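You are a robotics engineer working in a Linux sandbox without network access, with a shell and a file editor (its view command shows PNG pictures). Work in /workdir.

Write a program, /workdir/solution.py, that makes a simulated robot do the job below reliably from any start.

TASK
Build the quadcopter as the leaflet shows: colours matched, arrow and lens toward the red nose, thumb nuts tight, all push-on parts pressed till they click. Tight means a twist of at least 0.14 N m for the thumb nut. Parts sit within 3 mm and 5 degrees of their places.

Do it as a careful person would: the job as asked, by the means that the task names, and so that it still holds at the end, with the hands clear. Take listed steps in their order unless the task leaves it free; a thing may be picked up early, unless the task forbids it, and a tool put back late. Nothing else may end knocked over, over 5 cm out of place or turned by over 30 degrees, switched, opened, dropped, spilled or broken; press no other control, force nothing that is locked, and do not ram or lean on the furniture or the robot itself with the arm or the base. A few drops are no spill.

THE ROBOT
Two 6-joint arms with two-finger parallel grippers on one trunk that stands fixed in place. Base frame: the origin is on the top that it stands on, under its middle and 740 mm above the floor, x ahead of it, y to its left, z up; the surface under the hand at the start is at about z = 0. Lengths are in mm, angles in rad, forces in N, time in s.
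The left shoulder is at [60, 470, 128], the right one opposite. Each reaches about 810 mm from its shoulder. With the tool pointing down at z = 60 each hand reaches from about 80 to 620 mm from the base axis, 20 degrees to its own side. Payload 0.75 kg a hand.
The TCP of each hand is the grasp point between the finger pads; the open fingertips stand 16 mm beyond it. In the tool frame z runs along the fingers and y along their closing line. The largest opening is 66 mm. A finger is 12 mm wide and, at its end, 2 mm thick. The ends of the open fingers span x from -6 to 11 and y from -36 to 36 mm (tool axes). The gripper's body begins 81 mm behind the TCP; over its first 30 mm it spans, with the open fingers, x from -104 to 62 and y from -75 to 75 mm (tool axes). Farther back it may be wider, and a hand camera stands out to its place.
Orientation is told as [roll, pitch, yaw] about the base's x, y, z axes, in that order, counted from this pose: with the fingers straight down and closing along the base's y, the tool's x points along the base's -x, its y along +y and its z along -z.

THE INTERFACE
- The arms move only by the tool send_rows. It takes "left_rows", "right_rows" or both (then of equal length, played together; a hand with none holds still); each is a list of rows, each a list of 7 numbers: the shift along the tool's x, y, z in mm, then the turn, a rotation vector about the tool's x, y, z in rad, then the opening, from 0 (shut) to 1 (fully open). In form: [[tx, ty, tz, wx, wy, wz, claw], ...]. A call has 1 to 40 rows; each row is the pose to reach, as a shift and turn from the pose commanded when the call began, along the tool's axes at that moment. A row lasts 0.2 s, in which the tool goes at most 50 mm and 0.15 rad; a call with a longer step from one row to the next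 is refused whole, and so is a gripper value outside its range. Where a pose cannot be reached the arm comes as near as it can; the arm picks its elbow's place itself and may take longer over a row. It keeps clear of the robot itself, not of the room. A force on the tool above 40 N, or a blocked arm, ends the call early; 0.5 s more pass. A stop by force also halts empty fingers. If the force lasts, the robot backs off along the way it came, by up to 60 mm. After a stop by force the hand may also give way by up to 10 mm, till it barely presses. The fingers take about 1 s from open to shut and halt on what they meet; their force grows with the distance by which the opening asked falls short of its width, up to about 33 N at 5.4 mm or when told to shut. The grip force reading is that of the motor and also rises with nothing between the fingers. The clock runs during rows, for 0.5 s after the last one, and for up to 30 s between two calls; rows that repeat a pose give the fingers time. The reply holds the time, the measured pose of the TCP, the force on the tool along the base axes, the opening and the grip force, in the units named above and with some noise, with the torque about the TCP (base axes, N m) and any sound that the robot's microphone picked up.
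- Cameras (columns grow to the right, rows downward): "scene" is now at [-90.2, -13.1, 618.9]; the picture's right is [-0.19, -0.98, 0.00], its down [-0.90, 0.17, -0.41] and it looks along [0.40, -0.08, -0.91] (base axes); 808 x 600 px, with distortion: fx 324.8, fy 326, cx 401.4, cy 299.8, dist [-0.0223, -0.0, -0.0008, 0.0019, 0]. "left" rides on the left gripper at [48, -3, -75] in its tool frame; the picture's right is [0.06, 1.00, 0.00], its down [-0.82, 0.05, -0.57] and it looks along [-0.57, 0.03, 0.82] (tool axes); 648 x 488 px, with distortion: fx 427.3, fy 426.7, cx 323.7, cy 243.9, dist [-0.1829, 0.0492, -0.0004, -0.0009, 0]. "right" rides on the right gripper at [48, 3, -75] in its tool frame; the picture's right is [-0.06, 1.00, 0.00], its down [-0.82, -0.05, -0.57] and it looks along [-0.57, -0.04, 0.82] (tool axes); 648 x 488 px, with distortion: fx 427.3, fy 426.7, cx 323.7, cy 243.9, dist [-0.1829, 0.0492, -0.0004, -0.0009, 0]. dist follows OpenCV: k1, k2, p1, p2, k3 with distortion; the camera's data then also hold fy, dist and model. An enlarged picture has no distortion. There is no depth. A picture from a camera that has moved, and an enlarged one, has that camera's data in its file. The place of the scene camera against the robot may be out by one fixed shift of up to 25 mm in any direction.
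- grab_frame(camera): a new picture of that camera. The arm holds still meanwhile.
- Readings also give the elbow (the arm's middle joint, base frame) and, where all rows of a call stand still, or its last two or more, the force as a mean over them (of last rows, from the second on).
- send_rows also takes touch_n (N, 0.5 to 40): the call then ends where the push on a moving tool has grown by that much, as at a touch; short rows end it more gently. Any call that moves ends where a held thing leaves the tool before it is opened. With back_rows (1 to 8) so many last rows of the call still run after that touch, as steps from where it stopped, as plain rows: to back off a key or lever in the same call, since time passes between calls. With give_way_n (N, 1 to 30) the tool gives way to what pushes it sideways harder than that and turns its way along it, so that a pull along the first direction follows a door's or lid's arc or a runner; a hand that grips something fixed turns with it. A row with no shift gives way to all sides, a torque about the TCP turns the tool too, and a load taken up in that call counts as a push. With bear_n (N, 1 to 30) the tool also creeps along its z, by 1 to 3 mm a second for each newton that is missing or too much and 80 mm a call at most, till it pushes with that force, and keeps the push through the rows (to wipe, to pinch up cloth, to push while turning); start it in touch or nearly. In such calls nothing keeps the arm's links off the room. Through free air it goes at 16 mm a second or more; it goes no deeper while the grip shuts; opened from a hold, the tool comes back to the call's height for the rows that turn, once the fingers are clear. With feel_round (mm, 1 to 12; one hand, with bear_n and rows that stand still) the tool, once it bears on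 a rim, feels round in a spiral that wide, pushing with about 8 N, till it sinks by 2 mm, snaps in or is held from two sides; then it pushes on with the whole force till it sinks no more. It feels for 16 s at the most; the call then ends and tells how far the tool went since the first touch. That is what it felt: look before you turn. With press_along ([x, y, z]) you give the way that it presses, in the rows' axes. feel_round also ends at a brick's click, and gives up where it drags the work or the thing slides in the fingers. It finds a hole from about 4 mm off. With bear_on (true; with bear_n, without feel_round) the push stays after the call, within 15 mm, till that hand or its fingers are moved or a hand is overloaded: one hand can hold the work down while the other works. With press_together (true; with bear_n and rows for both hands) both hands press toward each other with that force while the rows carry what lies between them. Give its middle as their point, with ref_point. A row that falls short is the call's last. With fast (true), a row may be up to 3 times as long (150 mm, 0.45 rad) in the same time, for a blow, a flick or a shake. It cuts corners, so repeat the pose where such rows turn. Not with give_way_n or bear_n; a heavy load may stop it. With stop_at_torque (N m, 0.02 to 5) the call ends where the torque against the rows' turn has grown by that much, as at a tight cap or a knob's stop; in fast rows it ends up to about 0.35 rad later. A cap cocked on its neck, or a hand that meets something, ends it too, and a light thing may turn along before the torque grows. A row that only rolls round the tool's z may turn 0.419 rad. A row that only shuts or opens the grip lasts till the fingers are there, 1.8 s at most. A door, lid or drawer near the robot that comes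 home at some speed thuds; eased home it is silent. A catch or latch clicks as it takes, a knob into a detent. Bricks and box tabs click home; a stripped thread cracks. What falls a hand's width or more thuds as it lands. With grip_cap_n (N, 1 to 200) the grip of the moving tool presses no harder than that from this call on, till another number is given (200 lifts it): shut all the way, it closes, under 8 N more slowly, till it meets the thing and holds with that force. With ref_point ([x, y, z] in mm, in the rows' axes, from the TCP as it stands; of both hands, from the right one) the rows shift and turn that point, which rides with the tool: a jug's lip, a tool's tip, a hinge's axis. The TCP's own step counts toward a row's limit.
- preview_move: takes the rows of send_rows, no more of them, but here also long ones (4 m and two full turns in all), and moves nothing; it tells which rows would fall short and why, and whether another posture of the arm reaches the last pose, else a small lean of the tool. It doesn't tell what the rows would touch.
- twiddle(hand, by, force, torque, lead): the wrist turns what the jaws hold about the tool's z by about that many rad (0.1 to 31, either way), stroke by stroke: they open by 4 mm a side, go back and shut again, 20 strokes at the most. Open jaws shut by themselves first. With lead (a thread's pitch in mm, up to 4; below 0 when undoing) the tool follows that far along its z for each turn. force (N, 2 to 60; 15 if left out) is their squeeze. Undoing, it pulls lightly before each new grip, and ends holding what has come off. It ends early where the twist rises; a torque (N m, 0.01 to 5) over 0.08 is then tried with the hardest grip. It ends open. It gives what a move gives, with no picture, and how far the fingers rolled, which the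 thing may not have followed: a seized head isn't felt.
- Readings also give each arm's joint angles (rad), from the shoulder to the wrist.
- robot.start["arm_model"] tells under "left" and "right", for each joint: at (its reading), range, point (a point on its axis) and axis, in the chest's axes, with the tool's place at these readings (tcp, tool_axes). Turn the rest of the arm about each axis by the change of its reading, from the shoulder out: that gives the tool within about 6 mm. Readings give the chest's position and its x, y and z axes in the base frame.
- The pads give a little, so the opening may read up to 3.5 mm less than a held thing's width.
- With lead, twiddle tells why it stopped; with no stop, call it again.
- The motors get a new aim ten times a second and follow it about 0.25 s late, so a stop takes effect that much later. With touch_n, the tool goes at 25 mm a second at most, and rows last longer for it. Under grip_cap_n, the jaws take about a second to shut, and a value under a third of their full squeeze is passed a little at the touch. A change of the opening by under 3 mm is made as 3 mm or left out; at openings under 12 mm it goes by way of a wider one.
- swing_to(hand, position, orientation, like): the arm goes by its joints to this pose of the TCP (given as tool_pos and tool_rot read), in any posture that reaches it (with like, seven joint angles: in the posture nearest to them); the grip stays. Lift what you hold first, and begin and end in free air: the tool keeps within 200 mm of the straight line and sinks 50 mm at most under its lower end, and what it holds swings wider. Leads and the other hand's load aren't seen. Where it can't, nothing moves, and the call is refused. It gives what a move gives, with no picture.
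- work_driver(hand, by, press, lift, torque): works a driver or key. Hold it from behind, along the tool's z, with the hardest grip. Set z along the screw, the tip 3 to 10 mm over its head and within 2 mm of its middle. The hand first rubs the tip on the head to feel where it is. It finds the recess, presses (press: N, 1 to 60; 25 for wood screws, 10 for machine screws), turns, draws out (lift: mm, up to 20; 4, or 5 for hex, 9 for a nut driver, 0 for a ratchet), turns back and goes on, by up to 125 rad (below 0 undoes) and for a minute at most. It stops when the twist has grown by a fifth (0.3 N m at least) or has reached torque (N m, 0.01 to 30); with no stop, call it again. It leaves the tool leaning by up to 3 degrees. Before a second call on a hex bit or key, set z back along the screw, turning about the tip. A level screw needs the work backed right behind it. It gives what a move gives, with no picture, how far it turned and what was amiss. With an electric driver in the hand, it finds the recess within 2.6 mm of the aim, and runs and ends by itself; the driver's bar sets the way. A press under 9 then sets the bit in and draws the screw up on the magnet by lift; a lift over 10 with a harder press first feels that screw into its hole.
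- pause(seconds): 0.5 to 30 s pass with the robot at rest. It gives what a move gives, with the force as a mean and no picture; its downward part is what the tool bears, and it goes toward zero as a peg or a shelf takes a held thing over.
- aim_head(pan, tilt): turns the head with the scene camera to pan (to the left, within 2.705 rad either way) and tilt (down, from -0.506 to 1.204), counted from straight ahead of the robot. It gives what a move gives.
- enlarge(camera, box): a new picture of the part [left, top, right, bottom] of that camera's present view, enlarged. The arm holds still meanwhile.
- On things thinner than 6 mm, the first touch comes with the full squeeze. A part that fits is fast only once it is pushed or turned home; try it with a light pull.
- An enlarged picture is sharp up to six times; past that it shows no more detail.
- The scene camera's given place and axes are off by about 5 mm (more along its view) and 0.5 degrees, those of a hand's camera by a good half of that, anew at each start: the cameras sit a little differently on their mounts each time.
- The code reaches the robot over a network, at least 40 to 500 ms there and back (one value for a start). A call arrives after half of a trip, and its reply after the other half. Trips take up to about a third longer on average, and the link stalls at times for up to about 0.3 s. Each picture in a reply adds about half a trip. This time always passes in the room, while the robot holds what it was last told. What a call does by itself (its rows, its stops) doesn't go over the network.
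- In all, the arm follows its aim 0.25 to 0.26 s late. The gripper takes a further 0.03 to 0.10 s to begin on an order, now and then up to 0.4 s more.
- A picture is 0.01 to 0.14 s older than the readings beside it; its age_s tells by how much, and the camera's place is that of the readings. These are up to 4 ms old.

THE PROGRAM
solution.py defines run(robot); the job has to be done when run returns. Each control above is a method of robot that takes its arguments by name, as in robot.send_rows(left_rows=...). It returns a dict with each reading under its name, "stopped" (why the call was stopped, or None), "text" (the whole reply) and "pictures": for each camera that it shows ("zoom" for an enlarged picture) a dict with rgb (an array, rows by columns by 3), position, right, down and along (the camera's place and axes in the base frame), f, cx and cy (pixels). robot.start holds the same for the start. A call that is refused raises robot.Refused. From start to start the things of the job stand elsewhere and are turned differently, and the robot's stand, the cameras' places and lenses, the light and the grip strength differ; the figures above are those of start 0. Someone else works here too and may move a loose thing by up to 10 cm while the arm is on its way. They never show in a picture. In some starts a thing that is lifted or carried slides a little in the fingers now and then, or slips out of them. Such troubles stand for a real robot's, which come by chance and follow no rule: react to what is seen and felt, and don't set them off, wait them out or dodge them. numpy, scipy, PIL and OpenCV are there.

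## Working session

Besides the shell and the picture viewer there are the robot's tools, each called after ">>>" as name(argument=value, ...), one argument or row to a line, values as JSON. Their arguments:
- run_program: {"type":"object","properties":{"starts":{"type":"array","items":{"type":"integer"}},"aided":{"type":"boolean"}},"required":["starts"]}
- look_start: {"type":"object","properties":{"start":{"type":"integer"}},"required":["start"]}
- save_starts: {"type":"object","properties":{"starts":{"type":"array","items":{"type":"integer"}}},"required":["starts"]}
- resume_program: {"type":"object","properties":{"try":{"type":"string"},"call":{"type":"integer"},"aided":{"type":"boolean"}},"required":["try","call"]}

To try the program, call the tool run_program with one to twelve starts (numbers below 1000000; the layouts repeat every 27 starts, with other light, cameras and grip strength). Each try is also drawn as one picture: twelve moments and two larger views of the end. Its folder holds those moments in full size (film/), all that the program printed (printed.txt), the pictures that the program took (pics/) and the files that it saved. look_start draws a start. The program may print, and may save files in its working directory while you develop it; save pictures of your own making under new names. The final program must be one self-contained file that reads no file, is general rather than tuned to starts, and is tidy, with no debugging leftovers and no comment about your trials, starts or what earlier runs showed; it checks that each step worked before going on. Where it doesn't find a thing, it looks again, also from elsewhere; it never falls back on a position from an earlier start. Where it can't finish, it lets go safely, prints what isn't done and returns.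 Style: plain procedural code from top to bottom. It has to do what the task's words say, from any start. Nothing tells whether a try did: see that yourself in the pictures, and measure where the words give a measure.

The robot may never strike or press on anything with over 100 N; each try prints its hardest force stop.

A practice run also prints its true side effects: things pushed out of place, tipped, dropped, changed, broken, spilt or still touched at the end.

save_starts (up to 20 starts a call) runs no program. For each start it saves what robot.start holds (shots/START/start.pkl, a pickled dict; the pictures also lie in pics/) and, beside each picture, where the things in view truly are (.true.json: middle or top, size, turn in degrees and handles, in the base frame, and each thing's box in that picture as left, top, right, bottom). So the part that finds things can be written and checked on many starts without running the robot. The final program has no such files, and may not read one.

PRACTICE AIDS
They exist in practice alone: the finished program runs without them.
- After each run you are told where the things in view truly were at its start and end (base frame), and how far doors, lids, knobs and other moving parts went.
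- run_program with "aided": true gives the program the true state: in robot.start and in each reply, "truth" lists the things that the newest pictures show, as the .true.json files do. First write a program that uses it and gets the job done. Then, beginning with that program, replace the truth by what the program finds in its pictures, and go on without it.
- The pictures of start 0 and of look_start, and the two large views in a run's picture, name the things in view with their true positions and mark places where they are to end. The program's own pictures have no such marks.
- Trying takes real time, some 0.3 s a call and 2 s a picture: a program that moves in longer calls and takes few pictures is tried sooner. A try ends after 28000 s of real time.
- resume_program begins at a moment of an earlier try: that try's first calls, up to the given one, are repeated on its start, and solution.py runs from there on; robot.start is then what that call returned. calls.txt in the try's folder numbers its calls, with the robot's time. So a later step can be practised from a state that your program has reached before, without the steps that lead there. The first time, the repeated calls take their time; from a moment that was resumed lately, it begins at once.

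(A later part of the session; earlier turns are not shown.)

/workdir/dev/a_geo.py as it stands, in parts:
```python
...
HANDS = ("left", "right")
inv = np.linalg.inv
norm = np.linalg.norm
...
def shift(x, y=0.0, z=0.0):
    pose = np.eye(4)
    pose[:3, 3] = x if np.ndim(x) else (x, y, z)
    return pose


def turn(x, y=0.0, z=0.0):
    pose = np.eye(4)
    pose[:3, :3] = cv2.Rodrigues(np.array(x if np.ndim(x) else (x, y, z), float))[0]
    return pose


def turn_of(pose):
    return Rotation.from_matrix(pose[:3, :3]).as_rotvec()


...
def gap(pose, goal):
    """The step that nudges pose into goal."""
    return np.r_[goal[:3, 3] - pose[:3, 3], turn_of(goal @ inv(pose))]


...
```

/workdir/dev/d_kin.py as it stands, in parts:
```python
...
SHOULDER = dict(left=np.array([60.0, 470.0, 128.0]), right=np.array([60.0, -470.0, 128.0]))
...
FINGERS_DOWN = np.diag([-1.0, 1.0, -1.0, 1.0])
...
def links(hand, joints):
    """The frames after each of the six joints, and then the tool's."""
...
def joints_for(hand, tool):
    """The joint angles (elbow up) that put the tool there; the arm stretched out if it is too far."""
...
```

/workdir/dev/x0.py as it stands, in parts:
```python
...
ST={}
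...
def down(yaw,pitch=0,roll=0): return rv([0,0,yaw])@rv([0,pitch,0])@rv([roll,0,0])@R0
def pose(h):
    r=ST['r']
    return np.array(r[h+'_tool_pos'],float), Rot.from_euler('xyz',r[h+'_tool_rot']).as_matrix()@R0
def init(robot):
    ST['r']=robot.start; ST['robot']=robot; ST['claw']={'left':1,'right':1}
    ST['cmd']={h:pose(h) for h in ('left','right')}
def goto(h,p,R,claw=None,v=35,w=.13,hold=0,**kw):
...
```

```bash
cd /workdir/dev; cat > e4.py <<'E'
def run(robot):
    init(robot)
    out=[]
    def T4(p): T=shift(p[0]); T[:3,:3]=p[1]; return T
    h='right'
    def path(qs,tag,**kw):
        C=T4(ST['cmd'][h]); rows=[]
        for q in qs:
            D=inv(C)@links(h,q)[6]; rows.append([*map(float,D[:3,3]),*map(float,turn_of(D)),1.0])
        r=robot.send_rows(right_rows=rows,**kw); ST['r']=r; T=links(h,qs[-1])[6]; ST['cmd'][h]=(T[:3,3],T[:3,:3])
        out.append((tag,qs[-1],joints_for(h,T4(pose(h))),np.array(r[h+'_joint angles']),r['time']))
    goto(h,[230,0,60],down(.9),hold=2)
    q0=joints_for(h,T4(ST['cmd'][h]))
    dq=joints_for(h,shift(0,0,25)@T4(ST['cmd'][h]))-q0; print(dq)
    off=np.array([.025,dq[1],.03,.025,dq[4],.025])
    for n,tag in ((2,'A2'),(5,'A5'),(12,'A12')):
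        for k in range(8):
            path([q0+off,q0+off]+[q0+off*(1-(i+1)/n) for i in range(n)],tag)
    for k in range(8):
        path([q0+off],'x'); path([q0+off+np.array([.06,0,0,0,0,0])],'x'); path([q0+off+np.array([.06,-.06,0,0,0,0])],'x');path([q0+off+np.array([0,-.06,0,0,0,0])],'x')
        path([q0+off,q0+off]+[q0+off*(1-(i+1)/5) for i in range(5)],'B')
    for k in range(8):
        q=q0-off*k*.04
        path([q+off,q+off]+[q+off*(1-(i+1)/5) for i in range(5)],'C')
    for j in (0,2,4):
        for k in range(16):
            q=q.copy(); q[j]-=.001*np.sign(off[j]); path([q],'J%d'%j)
    for k in range(4):
        T=links(h,q0)[6]
        r=robot.swing_to(hand=h,position=[230,0,60+40*(k%2)],orientation=[0,0,.9]); print(r['right_tool_pos'],r['right_tool_rot'],r['time'])
    print(r['text'])
    pickle.dump(out,open('fr.pkl','wb'))
E
cat a_geo.py d_kin.py x0.py e4.py > ../solution.py
cat > fr2.py <<'E'
exec(open('a_geo.py').read()+open('d_kin.py').read())
import pickle,sys,glob
np.set_printoptions(precision=1,suppress=True,linewidth=170,floatmode='fixed')
O=pickle.load(open(sorted(glob.glob('../runs/*/fr.pkl'))[-1],'rb'))
for tag,q,m,j,t in O:
    if tag=='x': continue
    g=gap(links('right',q)[6],links('right',m)[6])
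    print(tag,' '.join('%5.1f'%x for x in (q-m)*1000),'|',' '.join('%5.1f'%x for x in (q-j[[0,1,3,4,5,6]])*1000),'|',' '.join('%5.1f'%x for x in g*[1,1,1,1000,1000,1000]))
E
```

```text
(no output)
```

>>> run_program(
  starts=[5],
  aided=true,
)

```text
start 5: the program ran to its end; ended at 182 s after 125 calls; force stops 0; side effects: none; picture: runs/010_start5/film.png
truly, at the start (base frame, mm): drone body middle [237.0, -91.0, 15.0], turned 45.0 degrees; motor arm middle [141.0, 107.0, 19.0], turned 118.0 degrees; motor arm middle [105.0, 271.0, 19.0], turned 51.0 degrees; motor arm middle [210.0, 221.0, 19.0], turned 93.0 degrees; motor arm middle [328.0, 345.0, 19.0], turned 123.0 degrees; top deck middle [396.0, 145.0, 7.0], turned 137.0 degrees; flight controller middle [400.0, -2.0, 7.0], turned -59.0 degrees; canopy middle [307.0, -502.0, 12.0], turned 0.0 degrees; battery pack middle [243.0, -403.0, 13.0], turned 128.0 degrees; drone camera middle [178.0, -398.0, 11.0], turned -6.0 degrees; antenna middle [211.0, 80.0, 8.0], turned 128.0 degrees; propeller middle [429.0, -238.0, 9.0], turned -31.0 degrees; propeller middle [496.0, -340.0, 9.0], turned 105.0 degrees; propeller middle [215.0, -317.0, 9.0], turned 31.0 degrees; propeller middle [397.0, -128.0, 9.0], turned -151.0 degrees; thumb nut middle [335.0, -232.0, 7.0], turned -135.0 degrees
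truly, at the end (base frame, mm): drone body middle [237.0, -91.0, 15.0], turned 45.0 degrees; motor arm middle [141.0, 107.0, 19.0], turned 118.0 degrees; motor arm middle [105.0, 271.0, 19.0], turned 51.0 degrees; motor arm middle [210.0, 221.0, 19.0], turned 93.0 degrees; motor arm middle [328.0, 345.0, 19.0], turned 123.0 degrees; top deck middle [396.0, 145.0, 7.0], turned 137.0 degrees; flight controller middle [400.0, -2.0, 7.0], turned -59.0 degrees; canopy middle [307.0, -502.0, 12.0], turned 0.0 degrees; battery pack middle [243.0, -403.0, 13.0], turned 128.0 degrees; drone camera middle [178.0, -398.0, 11.0], turned -6.0 degrees; antenna middle [211.0, 80.0, 8.0], turned 128.0 degrees; propeller middle [496.0, -340.0, 9.0], turned 105.0 degrees; propeller middle [215.0, -317.0, 9.0], turned 31.0 degrees; propeller middle [397.0, -128.0, 9.0], turned -151.0 degrees; thumb nut middle [335.0, -232.0, 7.0], turned -135.0 degrees; thumb nut middle [68.0, -113.0, 7.0], turned -110.0 degrees
[ 0.00000000e+00 -2.40656530e-02 -4.47654986e-02  0.00000000e+00
  6.88311516e-02 -5.55111512e-17]
[230.4, -1.6, 48.1] [-0.009, 0.017, 0.901] 178.2
[229.1, -4.4, 77.9] [-0.017, 0.044, 0.899] 179.2
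[230.5, -1.7, 56.9] [-0.007, 0.012, 0.899] 180.3
[229.0, -3.9, 77.5] [-0.017, 0.044, 0.899] 181.4
time: 181.4
left_tool_pos: [396.1, 471.1, 229.1]
left_tool_rot: [-0.002, 0.014, 0.002]
left_wrist_force: [0.7, -0.1, -0.7]
left_ft_torque: [0.0, -0.03, 0.01]
left_opening: 66.0
left_grasp_force: 0.1
left_joint angles: [-0.003, -0.068, 0.0, 1.648, 0.002, 1.576, -0.003]
left_elbow: [98.9, 470.0, 431.1]
right_tool_pos: [229.0, -3.9, 77.5]
right_tool_rot: [-0.017, 0.044, 0.899]
right_wrist_force: [0.8, 2.2, -5.4]
right_ft_torque: [0.19, -0.13, 0.03]
right_opening: 66.0
right_grasp_force: 0.1
right_joint angles: [1.223, 0.578, 0.0, 1.229, -0.002, 1.384, 0.325]
right_elbow: [132.9, -269.2, 346.9]
chest position: [0.1, 0.1, 127.8]
chest axes: [[1.0, 0.0, 0.0], [0.0, 1.0, 0.0], [0.0, 0.0, 1.0]]
head pan, tilt: [-0.117, 0.972]
```

```bash
cd /workdir/dev; python fr2.py
```

```text
A2  -1.3  -4.7   2.0   7.8 -18.9  -6.4 |  -1.3  -5.1   1.3   9.0 -18.6  -8.3 |  -0.4  -3.6  -1.7 -22.8   0.3  -2.9
A2  -2.1  -3.6   1.0   7.8 -12.6  -7.2 |  -3.3  -5.1   3.3   9.0 -13.6  -6.3 |  -0.4  -2.5  -1.5 -16.9  -1.9  -2.9
A2  -4.1  -5.9  -7.4  10.4  -7.1  -8.1 |  -3.3  -5.1  -8.7   9.0  -6.6  -6.3 |  -1.4  -3.7  -5.0 -22.5  -2.6  -0.9
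A2  -2.2  -5.1 -12.6   9.1  -6.4  -7.8 |  -1.3  -5.1 -13.7   9.0  -4.6  -8.3 |  -1.2  -5.2  -6.1 -25.6  -0.1  -2.8
A2  -1.9  -2.9 -11.5   7.5  -8.1  -5.0 |  -1.3  -4.1 -10.7   7.0  -8.6  -4.3 |  -1.3  -5.0  -4.7 -23.6   0.9  -0.9
A2   1.7  -3.1  -2.7   3.9 -14.4  -0.3 |   1.7  -4.1  -3.7   3.0 -13.6  -1.3 |   0.2  -4.2  -2.3 -20.3   3.4  -0.9
A2  -1.9  -2.4  -4.7   9.1 -10.7  -5.5 |  -3.3  -4.1  -3.7   9.0 -11.6  -6.3 |  -0.5  -3.7  -2.5 -19.7  -2.3  -0.9
A2  -0.8  -6.0   3.4   8.4 -17.0  -6.1 |  -1.3  -7.1   3.3   9.0 -17.6  -4.3 |   0.2  -3.1  -2.0 -21.2  -1.0  -2.9
A5   0.0  -6.3   4.6   4.6 -16.6  -1.2 |   0.7  -7.1   5.3   5.0 -17.6  -1.3 |   0.0  -2.6  -1.8 -18.7   2.1   0.1
A5  -1.9  -6.2  -3.6   7.2  -7.3  -3.9 |  -1.3  -7.1  -5.7   7.0  -6.6  -2.3 |  -0.6  -2.9  -4.1 -18.4  -0.7   0.1
A5  -5.8  -5.8   1.0  11.0 -13.6  -9.9 |  -5.3  -7.1   1.3  10.0 -13.6  -9.3 |  -1.7  -2.4  -2.6 -20.9  -3.8  -0.9
A5  -0.5  -5.7   0.8   6.2 -15.0  -3.2 |   0.7  -7.1   1.3   5.0 -15.6  -2.3 |  -0.2  -3.3  -2.6 -20.8   1.2  -0.9
A5  -2.3  -4.9   0.3   7.6 -17.9  -0.3 |  -1.3  -5.1   0.3   7.0 -17.6   2.7 |  -1.0  -3.7  -2.3 -23.6   0.8   4.1
A5  -1.4  -4.3  -5.1   6.9  -8.6  -2.3 |  -1.3  -5.1  -5.7   7.0  -8.6  -2.3 |  -0.6  -3.5  -3.6 -19.2  -0.1   1.1
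A5  -4.3  -4.9  -1.7  11.1 -11.8  -8.4 |  -5.3  -5.1  -1.7  10.0 -11.6  -8.3 |  -1.1  -3.0  -2.9 -20.9  -3.8  -0.9
A5  -1.6  -4.5  -7.9   4.5  -5.9  -3.8 |  -1.3  -4.1  -8.7   5.0  -4.6  -4.3 |  -1.2  -3.6  -4.5 -18.7   2.1  -0.9
A12  -4.1  -3.9  -2.0   8.2  -8.4  -2.4 |  -3.3  -4.1  -3.7   7.0  -6.6  -1.3 |  -1.3  -2.2  -2.5 -16.1  -2.6   4.1
A12  -3.1  -5.1   1.1  10.9  -9.0  -0.2 |  -3.3  -5.1   0.3  10.0  -8.6   0.7 |  -0.1  -1.9  -2.2 -15.7  -5.4   6.1
A12  -1.4  -4.6  -0.1   7.2 -12.4  -1.4 |  -1.3  -5.1   0.3   7.0 -13.6   0.7 |  -0.3  -2.9  -2.3 -18.4  -0.7   2.1
A12  -0.7  -4.3  -2.0   7.9  -8.9  -1.9 |   0.7  -4.1  -1.7   7.0 -10.6  -1.3 |   0.2  -2.9  -2.7 -16.9  -1.9   1.1
A12  -1.3  -3.2  -6.3   7.3  -7.5  -0.3 |  -1.3  -4.1  -5.7   7.0  -8.6   0.7 |  -0.5  -3.6  -3.4 -18.4  -0.7   3.1
A12  -3.5  -3.3  -3.8  11.3 -11.2   1.4 |  -3.3  -4.1  -3.7  10.0 -10.6   0.7 |  -0.8  -3.5  -2.7 -20.9  -3.9   8.1
A12  -0.9  -8.8   5.5   6.5 -15.7  -2.7 |  -1.3  -9.1   3.3   7.0 -13.6  -1.3 |  -0.0  -2.3  -2.8 -20.0   0.5   0.1
A12  -3.8  -6.6  -2.2   9.5 -11.1  -2.5 |  -5.3  -7.1   0.3  10.0 -11.6  -2.3 |  -1.2  -3.1  -3.9 -21.9  -1.8   4.1
B  -0.3  -2.2  -1.9   6.3  -9.6  -0.1 |  -1.3  -2.1  -1.7   7.0  -8.6   0.7 |   0.1  -2.8  -1.6 -14.8  -1.0   2.1
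B  -1.8  -3.8   1.2   5.5 -16.1  -3.3 |  -1.3  -4.1  -1.7   5.0 -13.6  -1.3 |  -0.9  -3.0  -1.5 -19.4   1.3   0.1
B  -2.4  -0.8  -5.1   7.2 -11.3  -0.4 |  -1.3  -2.1  -5.7   7.0 -11.6   0.7 |  -1.1  -3.6  -1.8 -18.4  -0.7   4.1
B  -4.6  -4.6   1.0   9.1 -14.1  -7.2 |  -5.3  -4.1  -1.7   9.0 -11.6  -6.3 |  -1.5  -2.5  -2.0 -19.7  -2.3   0.1
B  -0.5  -0.8  -4.2   5.2 -11.4  -1.0 |   0.7  -2.1  -3.7   5.0 -11.6  -1.3 |  -0.5  -3.6  -1.6 -17.2   0.9   1.1
B  -1.3  -2.1  -0.9   6.6  -9.7  -1.1 |  -1.3  -4.1   0.3   7.0 -11.6  -1.3 |  -0.2  -2.4  -1.3 -14.0  -1.6   2.0
B  -2.2  -4.8   4.8   7.8 -15.2  -3.4 |  -1.3  -5.1   5.3   9.0 -17.6  -2.3 |  -0.3  -2.0  -1.0 -16.9  -1.9   1.1
B  -4.1  -5.0   4.2   6.2 -15.9  -4.8 |  -3.3  -5.1   3.3   5.0 -15.6  -4.3 |  -1.6  -1.9  -1.3 -17.8   0.1   1.1
C  -3.6  -5.0   1.3   9.1 -14.1  -9.1 |  -3.3  -5.1   1.3   9.0 -15.6  -8.3 |  -1.0  -2.6  -2.1 -19.7  -2.2  -2.9
C  -3.5  -7.1   8.2   6.2 -21.2  -5.4 |  -2.3  -8.2   7.1   6.0 -20.3  -3.3 |  -1.3  -2.0  -1.2 -20.9   1.2  -0.2
C  -1.2  -6.1   4.9   8.8 -17.8  -7.3 |  -1.3  -7.2   4.9   8.0 -19.1  -6.3 |   0.1  -2.8  -1.6 -20.7  -1.5  -3.6
C  -2.4  -5.1   3.7   4.9 -13.3  -5.7 |  -2.3  -6.2   3.7   4.0 -12.8  -4.3 |  -0.9  -1.7  -1.5 -15.4   0.6  -1.9
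C  -1.8  -4.1  -1.8   5.3 -14.3  -0.5 |  -2.3  -3.3  -1.5   5.0 -14.6   0.7 |  -1.1  -3.5  -2.6 -20.7   2.1   2.8
C  -1.0  -3.8  -4.6   6.9 -10.3  -3.5 |  -1.3  -2.3  -5.7   7.0  -8.3  -4.3 |  -0.5  -3.7  -3.2 -19.8   0.2  -0.6
C  -2.6  -5.6   3.9   6.9 -17.2  -9.4 |  -2.3  -6.3   3.1   8.0 -18.1  -8.3 |  -0.9  -2.5  -1.7 -20.0   0.3  -4.9
C  -3.7  -6.0   3.3   8.5 -17.9  -6.3 |  -3.3  -7.4   3.9   9.0 -18.8  -6.3 |  -1.2  -2.8  -2.1 -22.1  -0.6  -0.3
J0  -3.5  -6.5   4.5   8.2 -13.2  -5.1 |  -4.3  -7.4   3.9   9.0 -13.8  -4.3 |  -0.8  -1.6  -2.0 -16.9  -2.1   0.7
J0  -3.2  -7.1   5.3   8.2 -13.3  -3.7 |  -3.3  -7.4   5.9   9.0 -13.8  -2.3 |  -0.6  -1.5  -2.1 -16.9  -2.1   1.7
J0  -2.3  -7.7   5.9   8.2 -13.4  -1.9 |  -2.3  -7.4   5.9   9.0 -11.8  -1.3 |  -0.2  -1.6  -2.2 -16.9  -2.1   2.7
J0  -3.2  -7.8   6.1   8.2 -13.5  -1.7 |  -3.3  -7.4   5.9   9.0 -11.8  -1.3 |  -0.5  -1.4  -2.2 -16.9  -2.1   3.7
J0  -3.5  -7.9   6.0   8.2 -13.2  -1.1 |  -3.3  -7.4   5.9   9.0 -11.8   0.7 |  -0.7  -1.3  -2.3 -16.9  -2.1   4.7
J0  -3.7  -8.6   8.1   8.2 -14.7  -0.2 |  -4.3  -7.4   5.9   9.0 -11.8   0.7 |  -0.7  -1.0  -2.0 -16.9  -2.1   5.7
J0  -4.9  -7.9   6.9  10.9 -13.0  -6.2 |  -5.3  -7.4   5.9  10.0 -11.8  -4.3 |  -0.8  -0.9  -2.0 -16.6  -4.8   1.7
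J0  -4.1  -8.4   7.6  10.9 -13.1  -5.4 |  -4.3  -9.4   6.9  10.0 -11.8  -4.3 |  -0.3  -1.0  -2.1 -16.6  -4.8   1.7
J0  -3.7  -8.1   7.3  10.9 -13.2  -6.1 |  -3.3  -9.4   6.9  10.0 -13.8  -4.3 |  -0.2  -1.1  -2.0 -16.6  -4.8   0.7
J0  -4.6  -8.2   7.5  10.9 -13.3  -5.9 |  -4.3  -9.4   6.9  10.0 -13.8  -4.3 |  -0.6  -0.9  -2.0 -16.6  -4.8   1.7
J0  -3.6  -8.8   8.6  10.8 -13.7  -3.9 |  -4.3  -9.4   6.9  10.0 -13.8  -2.3 |  -0.0  -0.9  -2.0 -16.6  -4.8   2.7
J0  -2.6  -8.8   7.9  10.8 -12.9  -1.9 |  -3.3  -9.4   8.9  10.0 -13.8  -1.3 |   0.4  -1.1  -2.2 -16.6  -4.8   3.7
J0  -3.4  -9.0   8.1  10.8 -13.0  -1.8 |  -2.3  -9.4   8.9  10.0 -13.8  -1.3 |   0.0  -0.9  -2.2 -16.6  -4.7   4.7
J0  -2.0  -9.7   9.8  10.8 -13.9   0.6 |  -1.3  -9.4   8.9  10.0 -13.8   0.7 |   0.7  -1.0  -2.1 -16.7  -4.7   5.7
J0  -0.2  -9.6   9.3   8.5 -13.8   0.2 |   0.7  -9.4   8.9   7.0 -15.8   0.7 |   1.2  -1.3  -2.2 -16.2  -2.5   2.7
J0  -1.0  -9.7   9.5   8.5 -13.9   0.4 |  -0.3  -9.4  10.9   7.0 -15.8   0.7 |   0.8  -1.1  -2.2 -16.2  -2.5   3.7
J2  -0.1 -10.8  13.4   8.2 -18.8  -0.5 |  -0.3 -11.4  11.9   7.0 -16.8   0.7 |   1.2  -1.2  -1.6 -17.9  -1.5   1.7
J2   0.8 -10.7  12.0   7.1 -11.8   0.6 |  -0.3 -11.4  11.9   7.0 -11.8   0.7 |   1.8  -0.3  -2.0 -12.3  -2.6   1.7
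J2   0.8 -10.8  10.8   7.1 -11.5   0.6 |  -0.3 -11.4   9.9   7.0 -11.8   0.7 |   1.7  -0.6  -2.4 -13.2  -2.2   1.7
J2   0.5 -11.1  10.0   8.1 -11.7  -0.1 |  -0.3 -11.4   8.9   7.0  -9.8   0.7 |   1.6  -0.9  -2.8 -14.8  -2.7   1.7
J2   0.6  -9.6   6.3   7.8  -8.3   0.1 |  -0.3 -11.4   7.9   7.0  -9.8   0.7 |   1.5  -1.1  -3.0 -13.5  -2.8   1.7
J2   0.7  -9.9   6.2   7.8  -8.9   0.3 |  -0.3 -11.4   7.9   7.0  -9.8   0.7 |   1.5  -1.3  -3.2 -14.5  -2.4   1.7
J2   0.5 -11.0   7.2   8.1 -12.0  -0.1 |  -0.3 -11.4   6.9   7.0 -11.8   0.7 |   1.3  -1.7  -3.5 -17.6  -1.6   1.7
J2   0.6 -11.4   7.2   8.1 -12.6   0.1 |  -0.3 -11.4   5.9   7.0 -11.8   0.7 |   1.3  -1.8  -3.7 -18.5  -1.2   1.7
J2   0.7 -11.7   7.1   8.1 -13.2   0.2 |  -0.3 -11.4   6.9   7.0 -13.8   0.7 |   1.3  -2.0  -3.9 -19.4  -0.8   1.7
J2   0.6 -12.0   6.9   8.1 -13.7   0.1 |  -0.3 -12.4   5.9   7.0 -13.8   0.7 |   1.2  -2.2  -4.1 -20.4  -0.5   1.7
J2   0.4 -11.3   5.0   8.8 -11.6  -0.3 |  -0.3 -12.4   4.9   9.0 -11.8   0.7 |   1.2  -2.2  -4.3 -19.8  -1.4   1.6
J2   0.6 -11.6   5.0   7.8 -11.9   0.2 |  -0.3 -12.4   5.9   9.0 -11.8   0.7 |   1.1  -2.3  -4.5 -20.1  -0.3   1.7
J2   1.0 -11.1   3.4   7.1 -10.6   0.8 |  -0.3 -12.4   4.9   9.0 -11.8   0.7 |   1.1  -2.5  -4.7 -19.6   0.3   1.7
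J2   0.8 -11.5   6.2   7.7 -12.1   0.5 |  -0.3 -12.4   6.9   9.0 -13.8   0.7 |   1.3  -2.0  -4.1 -19.0  -0.7   1.7
J2   0.7 -11.0   9.1   8.0 -12.4   0.3 |  -0.3 -12.4  11.9   9.0 -15.8   0.7 |   1.5  -1.3  -3.0 -16.2  -2.0   1.7
J2   0.8 -11.1   9.4   8.0 -13.6   0.4 |  -0.3 -12.4  11.9   9.0 -16.8   0.7 |   1.5  -1.4  -3.0 -17.1  -1.7   1.7
J4   0.7 -12.1  13.9   8.0 -18.1   0.3 |  -0.3 -12.4  13.9   9.0 -19.8   0.7 |   1.6  -1.1  -2.2 -18.0  -1.3   1.7
J4   0.4 -12.2  15.0   9.0 -17.3  -0.2 |  -0.3 -12.4  15.9   9.0 -18.8   0.7 |   1.8  -0.7  -1.9 -16.6  -2.9   1.6
J4   0.6 -12.3  15.2   9.0 -18.4  -0.0 |  -0.3 -12.4  15.9   9.0 -18.8   0.7 |   1.8  -0.9  -1.9 -17.6  -2.5   1.6
J4   0.6 -12.4  15.0   9.0 -19.1  -0.0 |   1.7 -12.4  15.9   9.0 -19.8   0.7 |   1.8  -1.1  -2.0 -18.5  -2.1   1.6
J4   0.5 -12.8  15.6   9.0 -20.3  -0.1 |   1.7 -12.4  15.9   9.0 -20.8   0.7 |   1.7  -1.2  -2.0 -19.4  -1.8   1.6
J4   0.7 -12.9  15.8   9.0 -21.4   0.1 |   1.7 -12.4  15.9   9.0 -21.8   0.7 |   1.7  -1.4  -2.0 -20.4  -1.4   1.6
J4   0.7 -13.2  16.4   9.0 -22.7   0.0 |   1.7 -12.4  15.9   9.0 -22.8   0.7 |   1.6  -1.5  -2.0 -21.3  -1.1   1.6
J4   0.6 -13.6  17.0   9.0 -23.9  -0.0 |   1.7 -14.4  15.9   9.0 -23.8   0.7 |   1.6  -1.5  -2.0 -22.2  -0.7   1.6
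J4   0.7 -13.2  17.7   9.6 -24.1  -0.1 |  -0.3 -14.4  17.9   9.0 -24.8   0.7 |   1.8  -1.4  -1.7 -21.6  -1.6   1.5
J4   1.4 -13.3  17.5   7.6 -17.8   1.2 |  -0.3 -14.4  17.9   9.0 -18.8   0.7 |   2.2  -0.3  -1.8 -15.4  -1.9   1.6
J4   1.5 -13.1  16.8   7.6 -18.3   1.3 |  -0.3 -14.4  17.9   9.0 -19.8   0.7 |   2.2  -0.6  -1.9 -16.3  -1.6   1.6
J4   1.5 -13.2  16.6   7.6 -19.0   1.3 |  -0.3 -14.4  17.9   9.0 -20.8   0.7 |   2.1  -0.8  -2.0 -17.2  -1.2   1.6
J4   1.4 -13.6  17.2   7.6 -20.3   1.2 |  -0.3 -14.4  17.9   9.0 -21.8   0.7 |   2.0  -0.9  -2.0 -18.2  -0.9   1.6
J4   1.4 -13.9  17.8   7.6 -21.5   1.1 |  -0.3 -14.4  17.9   9.0 -22.8   0.7 |   1.9  -1.0  -2.0 -19.1  -0.5   1.6
J4   1.4 -13.9  17.8   7.6 -22.5   1.1 |  -0.3 -14.4  17.9   9.0 -23.8   0.7 |   1.9  -1.1  -2.0 -20.0  -0.1   1.6
J4   0.4 -14.8  21.3   9.6 -23.6  -0.5 |  -0.3 -16.4  20.9   9.0 -24.8   0.7 |   2.0  -0.4  -1.4 -19.3  -2.5   1.5
```

```bash
cd /workdir/dev; cat > e5.py <<'E'
def run(robot):
    init(robot)
    out=[]
    def T4(p): T=shift(p[0]); T[:3,:3]=p[1]; return T
    h='right'
    goto(h,[230,0,60],down(.9),hold=2)
    C=T4(ST['cmd'][h]); a=np.arctan2(470,170); B=turn(0,0,a)[:3,:3]; P0=C[:3,3].copy(); cur=np.zeros(3)
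    def path(ps,tag,**kw):
        nonlocal cur
        rows=[[*map(float,C[:3,:3].T@B@(np.array(p)-cur)),0.,0.,0.,1.0] for p in ps]
        r=robot.send_rows(right_rows=rows,**kw); ST['r']=r; cur=np.array(ps[-1],float)
        T=T4(pose(h)); G=shift(B@cur)@C
        out.append((tag,cur,B.T@(T[:3,3]-P0),B.T@turn_of(T@inv(C)),joints_for(h,G)-joints_for(h,T),B.T@r[h+'_wrist_force']))
    for k in range(16): path([cur+[0,.4,0]],'t+')
    for k in range(16): path([cur+[0,-.4,0]],'t-')
    for k in range(16): path([cur+[.5,0,0]],'r+')
    for k in range(16): path([cur+[-.5,0,0]],'r-')
    path([[0,0,20]],'x')
    for k in range(24): path([cur+[0,0,-1]],'z-')
    for k in range(8):
        path([[0,6,25]]*2+[[0,6*(1-i/5),25*(1-i/5)] for i in range(1,6)],'A')
    pickle.dump(out,open('fr.pkl','wb'))
E
cat a_geo.py d_kin.py x0.py e5.py > ../solution.py
cat > fr3.py <<'E'
import pickle,sys,glob,numpy as np
O=pickle.load(open(sorted(glob.glob('../runs/*/fr.pkl'))[-1],'rb'))
f=lambda v,s='%5.1f':' '.join(s%x for x in v)
for tag,c,p,w,dq,F in O: print(tag,f(c),'|',f(p),'|',f(w*1000,'%3.0f'),'|',f(dq*1000,'%3.0f'),'|',f(F,'%3.0f'))
E
```

```text
(no output)
```

>>> run_program(
  starts=[5],
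  aided=true,
)

```text
start 5: the program ran to its end; ended at 109 s after 98 calls; force stops 0; side effects: none; picture: runs/011_start5/film.png
truly, at the start (base frame, mm): drone body middle [237.0, -91.0, 15.0], turned 45.0 degrees; motor arm middle [141.0, 107.0, 19.0], turned 118.0 degrees; motor arm middle [105.0, 271.0, 19.0], turned 51.0 degrees; motor arm middle [210.0, 221.0, 19.0], turned 93.0 degrees; motor arm middle [328.0, 345.0, 19.0], turned 123.0 degrees; top deck middle [396.0, 145.0, 7.0], turned 137.0 degrees; flight controller middle [400.0, -2.0, 7.0], turned -59.0 degrees; canopy middle [307.0, -502.0, 12.0], turned 0.0 degrees; battery pack middle [243.0, -403.0, 13.0], turned 128.0 degrees; drone camera middle [178.0, -398.0, 11.0], turned -6.0 degrees; antenna middle [211.0, 80.0, 8.0], turned 128.0 degrees; propeller middle [429.0, -238.0, 9.0], turned -31.0 degrees; propeller middle [496.0, -340.0, 9.0], turned 105.0 degrees; propeller middle [215.0, -317.0, 9.0], turned 31.0 degrees; propeller middle [397.0, -128.0, 9.0], turned -151.0 degrees; thumb nut middle [335.0, -232.0, 7.0], turned -135.0 degrees
truly, at the end (base frame, mm): drone body middle [237.0, -91.0, 15.0], turned 45.0 degrees; motor arm middle [141.0, 107.0, 19.0], turned 118.0 degrees; motor arm middle [105.0, 271.0, 19.0], turned 51.0 degrees; motor arm middle [210.0, 221.0, 19.0], turned 93.0 degrees; motor arm middle [328.0, 345.0, 19.0], turned 123.0 degrees; top deck middle [396.0, 145.0, 7.0], turned 137.0 degrees; flight controller middle [400.0, -2.0, 7.0], turned -59.0 degrees; canopy middle [307.0, -502.0, 12.0], turned 0.0 degrees; battery pack middle [243.0, -403.0, 13.0], turned 128.0 degrees; drone camera middle [178.0, -398.0, 11.0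], turned -6.0 degrees; antenna middle [211.0, 80.0, 8.0], turned 128.0 degrees; propeller middle [496.0, -340.0, 9.0], turned 105.0 degrees; propeller middle [215.0, -317.0, 9.0], turned 31.0 degrees; propeller middle [397.0, -128.0, 9.0], turned -151.0 degrees; thumb nut middle [335.0, -232.0, 7.0], turned -135.0 degrees; thumb nut middle [68.0, -113.0, 7.0], turned -110.0 degrees
```

```bash
cd /workdir/dev; python fr3.py
```

```text
t+   0.0   0.4   0.0 |  -2.0  -2.9  -1.1 |  -9   7  -1 |   3   1  -5  10  -3  -1 | -12  -1  -0
t+   0.0   0.8   0.0 |  -2.0  -2.8  -1.1 |  -9   7  -1 |   4   1  -5  10  -3  -0 | -10  -0  -0
t+   0.0   1.2   0.0 |  -1.9  -2.8  -1.1 |  -9   7  -1 |   4   0  -4  10  -3   1 | -10  -0  -0
t+   0.0   1.6   0.0 |  -1.7  -2.1  -1.2 |  -9   7  -1 |   4  -1  -3  10  -3  -0 |  -7  -1   1
t+   0.0   2.0   0.0 |  -1.7  -1.4  -1.2 |  -9   7  -1 |   3  -0  -4  10  -3  -1 |  -7   0   1
t+   0.0   2.4   0.0 |  -1.6  -1.1  -1.3 |  -9   7  -1 |   3  -1  -3  10  -3  -0 |  -8   0   0
t+   0.0   2.8   0.0 |  -1.5  -0.8  -1.3 |  -9   7  -1 |   3  -1  -3  10  -4  -0 | -10  -1  -1
t+   0.0   3.2   0.0 |  -1.5  -0.1  -1.3 |  -9   7  -1 |   3  -1  -2  10  -4  -1 |  -8  -1   0
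t+   0.0   3.6   0.0 |  -0.8   0.4  -1.5 |  -9   7  -1 |   3  -4   2  10  -5  -1 | -13  -1  -0
t+   0.0   4.0   0.0 |  -0.6   0.5  -1.4 |  -9   6   1 |   3  -4   2  10  -4   1 | -10  -1  -1
t+   0.0   4.4   0.0 |  -0.6   1.0  -1.5 |  -9   6  -1 |   3  -4   1   9  -4  -0 |  -9   0  -1
t+   0.0   4.8   0.0 |  -0.6   1.4  -1.5 |  -9   6  -1 |   3  -4   1   9  -4  -0 | -10  -1  -0
t+   0.0   5.2   0.0 |  -0.5   1.4  -1.5 |  -9   6  -1 |   4  -4   2   9  -4   1 |  -9  -1  -1
t+   0.0   5.6   0.0 |  -0.5   2.8  -1.5 |  -9   6   1 |   2  -4   2  10  -4  -0 |  -8  -1  -0
t+   0.0   6.0   0.0 |  -0.4   2.9  -1.5 |  -9   6   1 |   2  -5   3  10  -5   1 |  -7  -1   1
t+   0.0   6.4   0.0 |  -0.4   2.9  -1.6 |  -8   7  -1 |   4  -5   3   8  -5   0 |  -1  -1   3
t-   0.0   6.0   0.0 |  -0.5   3.0  -1.7 |  -8   7  -1 |   3  -5   3   8  -5  -1 |   0   0   2
t-   0.0   5.6   0.0 |  -0.5   3.0  -1.9 | -10   7   0 |   1  -5   2  11  -4  -2 |  -2  -0   2
t-   0.0   5.2   0.0 |  -0.5   3.0  -2.0 | -10   7   0 |   0  -5   2  11  -4  -3 |  -1   1   2
t-   0.0   4.8   0.0 |  -0.6   3.0  -2.2 | -10   7   0 |  -1  -5   1  11  -3  -4 |  -3  -0   3
t-   0.0   4.4   0.0 |  -0.6   3.0  -2.3 | -10   7   0 |  -1  -5   1  11  -3  -4 |  -4  -0   1
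t-   0.0   4.0   0.0 |  -0.6   3.0  -2.4 | -10   7   0 |  -2  -5   1  11  -2  -5 |  -4  -0   0
t-   0.0   3.6   0.0 |  -0.6   3.0  -2.5 | -10   9   0 |  -3  -7   3  10  -5  -6 |  -5   1   0
t-   0.0   3.2   0.0 |  -0.6   3.0  -2.5 | -10   9   0 |  -3  -7   3  10  -5  -6 |  -5   0   1
t-   0.0   2.8   0.0 |  -0.5   2.7  -2.5 | -10   9   2 |  -4  -7   3  10  -5  -5 |  -8   0  -0
t-   0.0   2.4   0.0 |  -0.2   2.1  -2.4 | -10   9   2 |  -3  -8   5  10  -6  -4 |  -1   1   0
t-   0.0   2.0   0.0 |  -0.3   2.1  -2.5 | -10   9   2 |  -4  -8   4  10  -6  -5 |   2   1   2
t-   0.0   1.6   0.0 |  -0.3   2.0  -2.7 | -10   9   2 |  -5  -8   4  10  -5  -6 |   2   0   3
t-   0.0   1.2   0.0 |  -0.5   1.5  -2.8 | -10   9   2 |  -5  -8   3  10  -4  -6 |   3  -0   2
t-   0.0   0.8   0.0 |  -0.5   1.1  -3.0 | -10   9   2 |  -4  -8   3  10  -4  -5 |   1   1   2
t-   0.0   0.4   0.0 |  -0.5   0.9  -3.0 | -10   9   2 |  -5  -7   2  10  -4  -6 |  -6  -0   1
t-   0.0   0.0   0.0 |  -0.5   0.8  -3.0 | -10   9   2 |  -5  -8   3  10  -4  -6 |  -5   0  -0
r+   0.5   0.0   0.0 |  -0.5   0.7  -3.0 | -10   9   2 |  -5  -6  -0  10  -2  -6 |  -6   0   0
r+   1.0   0.0   0.0 |  -0.1   0.5  -2.8 | -10   8   2 |  -5  -5  -2  11  -1  -6 | -12   1  -0
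r+   1.5   0.0   0.0 |   0.6   0.4  -1.8 | -10   8   2 |  -5  -4   1  11  -4  -6 | -13   1  -2
r+   2.0   0.0   0.0 |   0.7   0.4  -1.7 | -10   8   2 |  -5  -3  -1  11  -4  -6 | -12   1  -1
r+   2.5   0.0   0.0 |   1.5   0.3  -1.8 | -10   8   2 |  -5  -4   0  11  -4  -6 | -13   0  -0
r+   3.0   0.0   0.0 |   1.6   0.3  -1.8 | -10   8   2 |  -5  -2  -2  11  -3  -6 | -12  -0   0
r+   3.5   0.0   0.0 |   2.2   0.3  -2.4 | -10   8   2 |  -5  -3  -2  11  -2  -6 | -13   1  -2
r+   4.0   0.0   0.0 |   2.4   0.2  -2.3 | -10   8   2 |  -4  -2  -4  11  -1  -5 | -12   1   0
r+   4.5   0.0   0.0 |   2.7   0.2  -2.8 | -10   8   2 |  -4  -2  -6  11   1  -5 | -12   0  -1
r+   5.0   0.0   0.0 |   2.8   0.2  -2.7 | -10   8   2 |  -4  -0  -9  11   1  -5 | -12   0  -1
r+   5.5   0.0   0.0 |   3.6   0.1  -2.2 | -10   8   2 |  -4  -1  -6  10  -1  -5 | -13  -1   0
r+   6.0   0.0   0.0 |   3.8   0.1  -1.9 | -10   8   2 |  -4   0  -7  10  -1  -5 | -13   0  -2
r+   6.5   0.0   0.0 |   4.6  -0.1  -2.0 | -10   8   2 |  -4  -1  -6  10  -1  -5 | -12   0  -1
r+   7.0   0.0   0.0 |   5.2  -0.2  -2.0 | -10   8   2 |  -4  -1  -5  10  -1  -5 | -14   0  -2
r+   7.5   0.0   0.0 |   5.9  -0.1  -2.1 | -10   8   2 |  -4  -2  -4  10  -2  -5 | -13   1  -0
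r+   8.0   0.0   0.0 |   6.9  -0.2  -2.2 | -10   8   2 |  -4  -4  -1  10  -3  -4 | -13   1  -0
r-   7.5   0.0   0.0 |   7.0  -0.2  -2.3 | -10   8   2 |  -4  -6   3  10  -4  -4 |  -7   0  -0
r-   7.0   0.0   0.0 |   7.0  -0.2  -2.3 | -10   8   2 |  -4  -8   6  10  -6  -4 |  -5  -0   1
r-   6.5   0.0   0.0 |   7.0  -0.2  -2.4 | -10   8   2 |  -4 -10   9  10  -7  -4 |   1   0   1
r-   6.0   0.0   0.0 |   6.3  -0.3  -3.1 |  -9  10   2 |  -3 -12  10   9  -9  -4 |   6   0   2
r-   5.5   0.0   0.0 |   6.1  -0.4  -3.2 |  -9  10   2 |  -3 -13  12   9  -9  -3 |   6  -0   2
r-   5.0   0.0   0.0 |   5.4  -0.4  -4.9 | -10  13   2 |  -3 -16  11  11  -8  -4 |   8  -0   2
r-   4.5   0.0   0.0 |   5.2  -0.5  -5.2 | -10  15   2 |  -3 -19  15  10 -11  -4 |   7   0   2
r-   4.0   0.0   0.0 |   4.8  -0.3  -5.5 | -10  15   0 |  -3 -19  15  10 -10  -6 |   9  -0   1
r-   3.5   0.0   0.0 |   3.7  -0.7  -6.5 | -11  18   0 |  -3 -21  14  11 -12  -6 |   9   1   1
r-   3.0   0.0   0.0 |   3.0  -0.5  -7.5 | -10  20   0 |  -3 -23  14  10 -11  -6 |  10  -0  -0
r-   2.5   0.0   0.0 |   1.9  -0.5  -8.8 | -11  23   1 |  -4 -24  11  12 -10  -6 |  13   0  -0
r-   2.0   0.0   0.0 |   0.8  -0.5 -10.5 | -10  26   0 |  -3 -26   8  11  -8  -6 |  15   1  -0
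r-   1.5   0.0   0.0 |   0.7  -0.6 -10.6 | -10  26   0 |  -3 -27  10  11  -9  -6 |  12   1  -1
r-   1.0   0.0   0.0 |   0.3  -0.6 -10.8 | -10  26   0 |  -3 -28  11  11  -9  -6 |  14   0  -2
r-   0.5   0.0   0.0 |  -0.4  -0.7 -11.4 | -11  27   1 |  -3 -28  10  11  -8  -5 |  15   0  -1
r-   0.0   0.0   0.0 |  -1.0  -0.6 -12.2 | -10  29   1 |  -3 -30  11  11  -9  -5 |  15   1  -1
x   0.0   0.0  20.0 |  -3.0  -0.6   3.0 | -10  37   1 |  -3 -32  -3  10  -2  -4 |   2   0  -6
z-   0.0   0.0  19.0 |  -3.0  -0.6   3.9 | -10  35   1 |  -3 -29  -2  11  -4  -4 |   7   0  -2
z-   0.0   0.0  18.0 |  -2.9  -0.6   4.2 | -10  35   1 |  -3 -28   1  11  -8  -4 |   8   0  -2
z-   0.0   0.0  17.0 |  -1.9  -0.7   4.7 | -10  31   1 |  -3 -27   5  10  -8  -4 |   9  -1  -2
z-   0.0   0.0  16.0 |  -1.5  -1.0   4.6 | -11  28   0 |  -2 -26   5  11  -7  -5 |  11   0   0
z-   0.0   0.0  15.0 |  -1.3  -1.0   4.1 | -10  26   1 |  -2 -24   4  11  -6  -4 |  14  -0  -0
z-   0.0   0.0  14.0 |  -1.2  -1.0   4.1 | -11  24   1 |  -2 -22   4  11  -6  -4 |  12  -0   0
z-   0.0   0.0  13.0 |  -1.0  -0.7   4.1 | -12  22   1 |  -3 -21   5  12  -6  -5 |  11  -1   0
z-   0.0   0.0  12.0 |  -0.8  -0.7   4.1 | -10  20   1 |  -3 -20   6  10  -7  -4 |  11   0   0
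z-   0.0   0.0  11.0 |  -0.8  -0.7   4.1 | -10  20   1 |  -3 -19   8  10 -10  -4 |  10   0   1
z-   0.0   0.0  10.0 |  -0.6  -0.7   4.1 | -11  17   1 |  -3 -16   8  11  -9  -5 |   9   1   0
z-   0.0   0.0   9.0 |  -1.2  -1.0   2.4 | -10  19   1 |  -2 -16   5  11  -8  -4 |   8   1   0
z-   0.0   0.0   8.0 |  -0.8  -1.0   2.4 | -11  17   1 |  -2 -15   7  11  -9  -4 |   7   1   1
z-   0.0   0.0   7.0 |  -0.4  -1.1   2.3 | -10  15   1 |  -2 -14   8  10  -9  -3 |   8   0   2
z-   0.0   0.0   6.0 |  -0.4  -1.1   1.0 | -10  13   1 |  -2 -13   5  11  -5  -4 |   7  -0   1
z-   0.0   0.0   5.0 |  -0.4  -1.1   0.8 | -10  13   1 |  -2 -12   6  11  -7  -4 |   3   0   2
z-   0.0   0.0   4.0 |  -0.4  -1.1   0.8 | -10  13   1 |  -2 -11   8  11 -10  -4 |   1   0   0
z-   0.0   0.0   3.0 |  -0.0  -1.2   0.7 | -11  11   1 |  -2 -10  10  11 -11  -4 |   3   1   3
z-   0.0   0.0   2.0 |   0.1  -1.1   0.0 | -10   9   1 |  -2  -9   8  10  -8  -3 |   6   0   3
z-   0.0   0.0   1.0 |   0.4  -1.2  -0.5 | -10   8   1 |  -2  -9  10  11  -9  -4 |   5  -0   2
z-   0.0   0.0   0.0 |   0.2  -1.2  -0.6 | -10   8   1 |  -2  -7  10  11 -11  -4 |   2   0   4
z-   0.0   0.0  -1.0 |   0.7  -1.2  -0.8 |  -9   5   0 |  -1  -6  11   9 -10  -4 |   3   1   3
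z-   0.0   0.0  -2.0 |  -0.2  -1.5  -2.9 | -10   8   0 |  -1  -6   7  11  -9  -4 |   4   1   4
z-   0.0   0.0  -3.0 |  -0.3  -1.3  -3.4 | -11   6   0 |  -2  -3   5  11  -7  -5 |   3   0   3
z-   0.0   0.0  -4.0 |  -0.3  -1.4  -3.7 | -11   6   0 |  -2  -3   6  11  -9  -5 |   3  -0   3
A   0.0   0.0   0.0 |   0.4  -0.3   0.1 | -11   6   2 |  -4  -5  10  11 -10  -5 |   3  -0   2
A   0.0   0.0   0.0 |   0.3   0.0  -0.5 |  -9   5   2 |  -4  -5   7   9  -7  -4 |   3   1   3
A   0.0   0.0   0.0 |   0.8  -0.5   0.2 |  -9   3   2 |  -3  -5   9  10  -8  -4 |   3  -0   4
A   0.0   0.0   0.0 |   0.4  -0.8  -0.2 | -11   6   2 |  -3  -6   9  11  -9  -4 |   4   1   4
A   0.0   0.0   0.0 |   1.2  -0.4   0.5 | -11   2   2 |  -4  -5  10  12  -7  -5 |   2   0   4
A   0.0   0.0   0.0 |  -1.0  -0.1  -2.2 | -10   9   2 |  -4  -5   1  10  -4  -5 |   5   1   4
A   0.0   0.0   0.0 |   0.5   0.1   0.1 |  -9   3   2 |  -4  -4   7  10  -6  -5 |   2  -0   3
A   0.0   0.0   0.0 |   0.8  -0.9   1.0 |  -9   3   2 |  -2  -4  10  10  -9  -3 |   1   1   2
```

```bash
cd /workdir/dev; cat > lay.py <<'E'
import json,glob,numpy as np
def layout(s):
    out=[]
    for f in glob.glob(f'/workdir/shots/{s}/pics/*.true.json'):
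        for t in json.load(open(f))['things']:
            if not any(o['name']==t['name'] and np.hypot(*np.subtract(o['centre'],t['centre'])[:2])<3 for o in out): out.append(t)
    return out
if __name__=='__main__':
  from collections import Counter
  for s in range(27):
    L=layout(s); far=[];near=[];base=[]
    for t in L:
        x,y,_=t['centre']; d=min(np.hypot(x-60,y-470),np.hypot(x-60,y+470)); p=np.hypot(x-20,y)
        n=t['name'].split()[-1][:4]
        if d>560: far.append(f'{n}({x:.0f},{y:.0f}){d:.0f}')
        if p<130: near.append(f'{n}({x:.0f},{y:.0f}){p:.0f}')
        if d<190: base.append(f'{n}({x:.0f},{y:.0f}){d:.0f}')
    b=[t for t in L if t['name']=='drone body']
    print(s,len(L),'body',b and b[0]['centre'][:2],'FAR',*far,'POLE',*near,'BASE',*base)
E
python lay.py
```

```text
0 16 body [252.0, -108.0] FAR POLE arm(131,43)119 BASE came(157,-335)166 prop(237,-451)178
1 16 body [352.0, -26.0] FAR POLE nut(77,-48)75 BASE
2 16 body [241.0, 65.0] FAR prop(471,7)619 POLE BASE
3 16 body [225.0, 38.0] FAR cont(489,-46)603 POLE BASE
4 16 body [435.0, -99.0] FAR ante(585,270)562 POLE BASE
5 16 body [237.0, -91.0] FAR cont(400,-2)578 POLE BASE came(178,-398)138
6 16 body [212.0, 16.0] FAR POLE BASE
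7 16 body [172.0, 27.0] FAR prop(645,-300)609 leaf(628,8)732 POLE BASE
8 16 body [189.0, 25.0] FAR prop(425,-37)566 nut(587,-278)561 POLE BASE arm(199,407)153
9 13 body [332.0, 91.0] FAR leaf(614,49)696 POLE BASE
10 15 body [294.0, -59.0] FAR prop(504,46)614 leaf(642,-45)721 POLE BASE came(132,-312)174 prop(219,-470)159
11 16 body [330.0, 53.0] FAR POLE BASE
12 16 body [298.0, -19.0] FAR prop(418,14)580 POLE BASE pack(158,-308)189 nut(161,-365)146
13 16 body [148.0, -54.0] FAR cont(430,9)591 POLE BASE
14 16 body [304.0, -41.0] FAR prop(445,-5)604 prop(647,-303)610 POLE cano(135,31)119 BASE arm(168,342)167
15 16 body [131.0, -94.0] FAR prop(402,1)580 POLE BASE arm(220,380)184
16 16 body [404.0, 0.0] FAR body(404,0)582 prop(614,-347)567 POLE BASE cont(199,-347)186
17 16 body [439.0, 195.0] FAR nut(435,28)580 POLE BASE arm(217,384)179
18 16 body [251.0, -58.0] FAR prop(604,-230)595 POLE BASE
19 16 body [371.0, 103.0] FAR POLE nut(92,-84)111 BASE
20 16 body [323.0, 6.0] FAR pack(439,-23)586 POLE BASE came(224,-376)189
21 16 body [231.0, 57.0] FAR POLE BASE
22 13 body [247.0, 50.0] FAR leaf(594,-20)698 POLE BASE
23 16 body [333.0, -66.0] FAR deck(458,25)597 POLE BASE
24 16 body [267.0, 87.0] FAR POLE cont(104,65)106 BASE arm(199,364)175 arm(245,474)185 cano(56,-295)175
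25 16 body [233.0, 41.0] FAR cont(437,16)590 cano(614,-301)579 ante(491,97)570 POLE BASE
26 16 body [287.0, 91.0] FAR prop(471,30)602 POLE BASE prop(189,-396)149
```

```bash
cd /workdir/dev; cat > e6.py <<'E'
def tool_of(r,h):
    T=shift(r[h+'_tool_pos']); T[:3,:3]=Rotation.from_euler('xyz',r[h+'_tool_rot']).as_matrix(); return T@FINGERS_DOWN
def aim(h,waist,r,z,tilt,roll):
    return shift(*SHOULDER[h][:2],0)@turn(0,0,waist)@shift(r,0,z)@turn(0,-tilt,0)@FINGERS_DOWN@turn(0,0,roll)
def run(robot):
    W=dict(r=robot.start,cmd={h:tool_of(robot.start,h) for h in HANDS}); log=[]
    def go(h,T):
        a,b=joints_for(h,W['cmd'][h]),joints_for(h,T)
        n=1
        while True:
            P=[links(h,a+(b-a)*k/n)[6] for k in range(n+1)]
            if all(norm(gap(p,q)[:3])<45 and norm(gap(p,q)[3:])<.14 for p,q in zip(P,P[1:])): break
            n+=1
        P=P[1:]+[P[-1]]
        for i in range(0,len(P),20):
            C=inv(W['cmd'][h]); rows=[[*map(float,(C@p)[:3,3]),*map(float,turn_of(C@p)),1.] for p in P[i:i+20]]
            W['r']=robot.send_rows(**{h+'_rows':rows}); W['cmd'][h]=P[i:i+20][-1]
            if W['r']['stopped'] or 'out of reach' in W['r']['text']: print(h,T[:3,3].round(),W['r']['stopped'],[l for l in W['r']['text'].split('\n') if 'reach' in l]); W['cmd'][h]=tool_of(W['r'],h); return
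    def shot(h,tag):
        g=robot.grab_frame(camera=h); p=dict(g['pictures'][h])
        log.append(dict(tag=tag,cam=h,pic=p,r={k:v for k,v in W['r'].items() if k not in('pictures','truth')},cmd=W['cmd'][h],truth=g.get('truth')))
    t0=time.time()
    for h in HANDS: log.append(dict(tag='start',cam=h,pic=dict(robot.start['pictures'][h]),r={k:v for k,v in robot.start.items() if k not in('pictures','truth')},cmd=W['cmd'][h],truth=robot.start.get('truth')))
    for h in HANDS: go(h,aim(h,0,280,260,0,0))
    for h,s in zip(HANDS,(-1,1)):
        for wa,r,t in ((-15,420,35),(25,420,35),(62,430,35),(78,270,35),(35,260,30),(-10,260,30)):
            go(h,aim(h,s*np.radians(wa),r,330,np.radians(t),-s*2.95)); shot(h,'survey')
        for wa,r,z,t,ro in ((10,330,130,0,-2),(40,380,110,0,-1),(66,480,110,0,0),(60,400,110,0,1.5),(30,300,110,0,.5),(25,480,110,0,2.5)):
            go(h,aim(h,s*np.radians(wa),r,z,np.radians(t),s*ro)); shot(h,'low')
        go(h,aim(h,0,280,260,0,0))
    print(time.time()-t0)
    pickle.dump(log,open('log.pkl','wb'))
E
(cat a_geo.py d_kin.py; echo "import time,pickle"; cat e6.py) > ../solution.py
```

```text
(no output)
```

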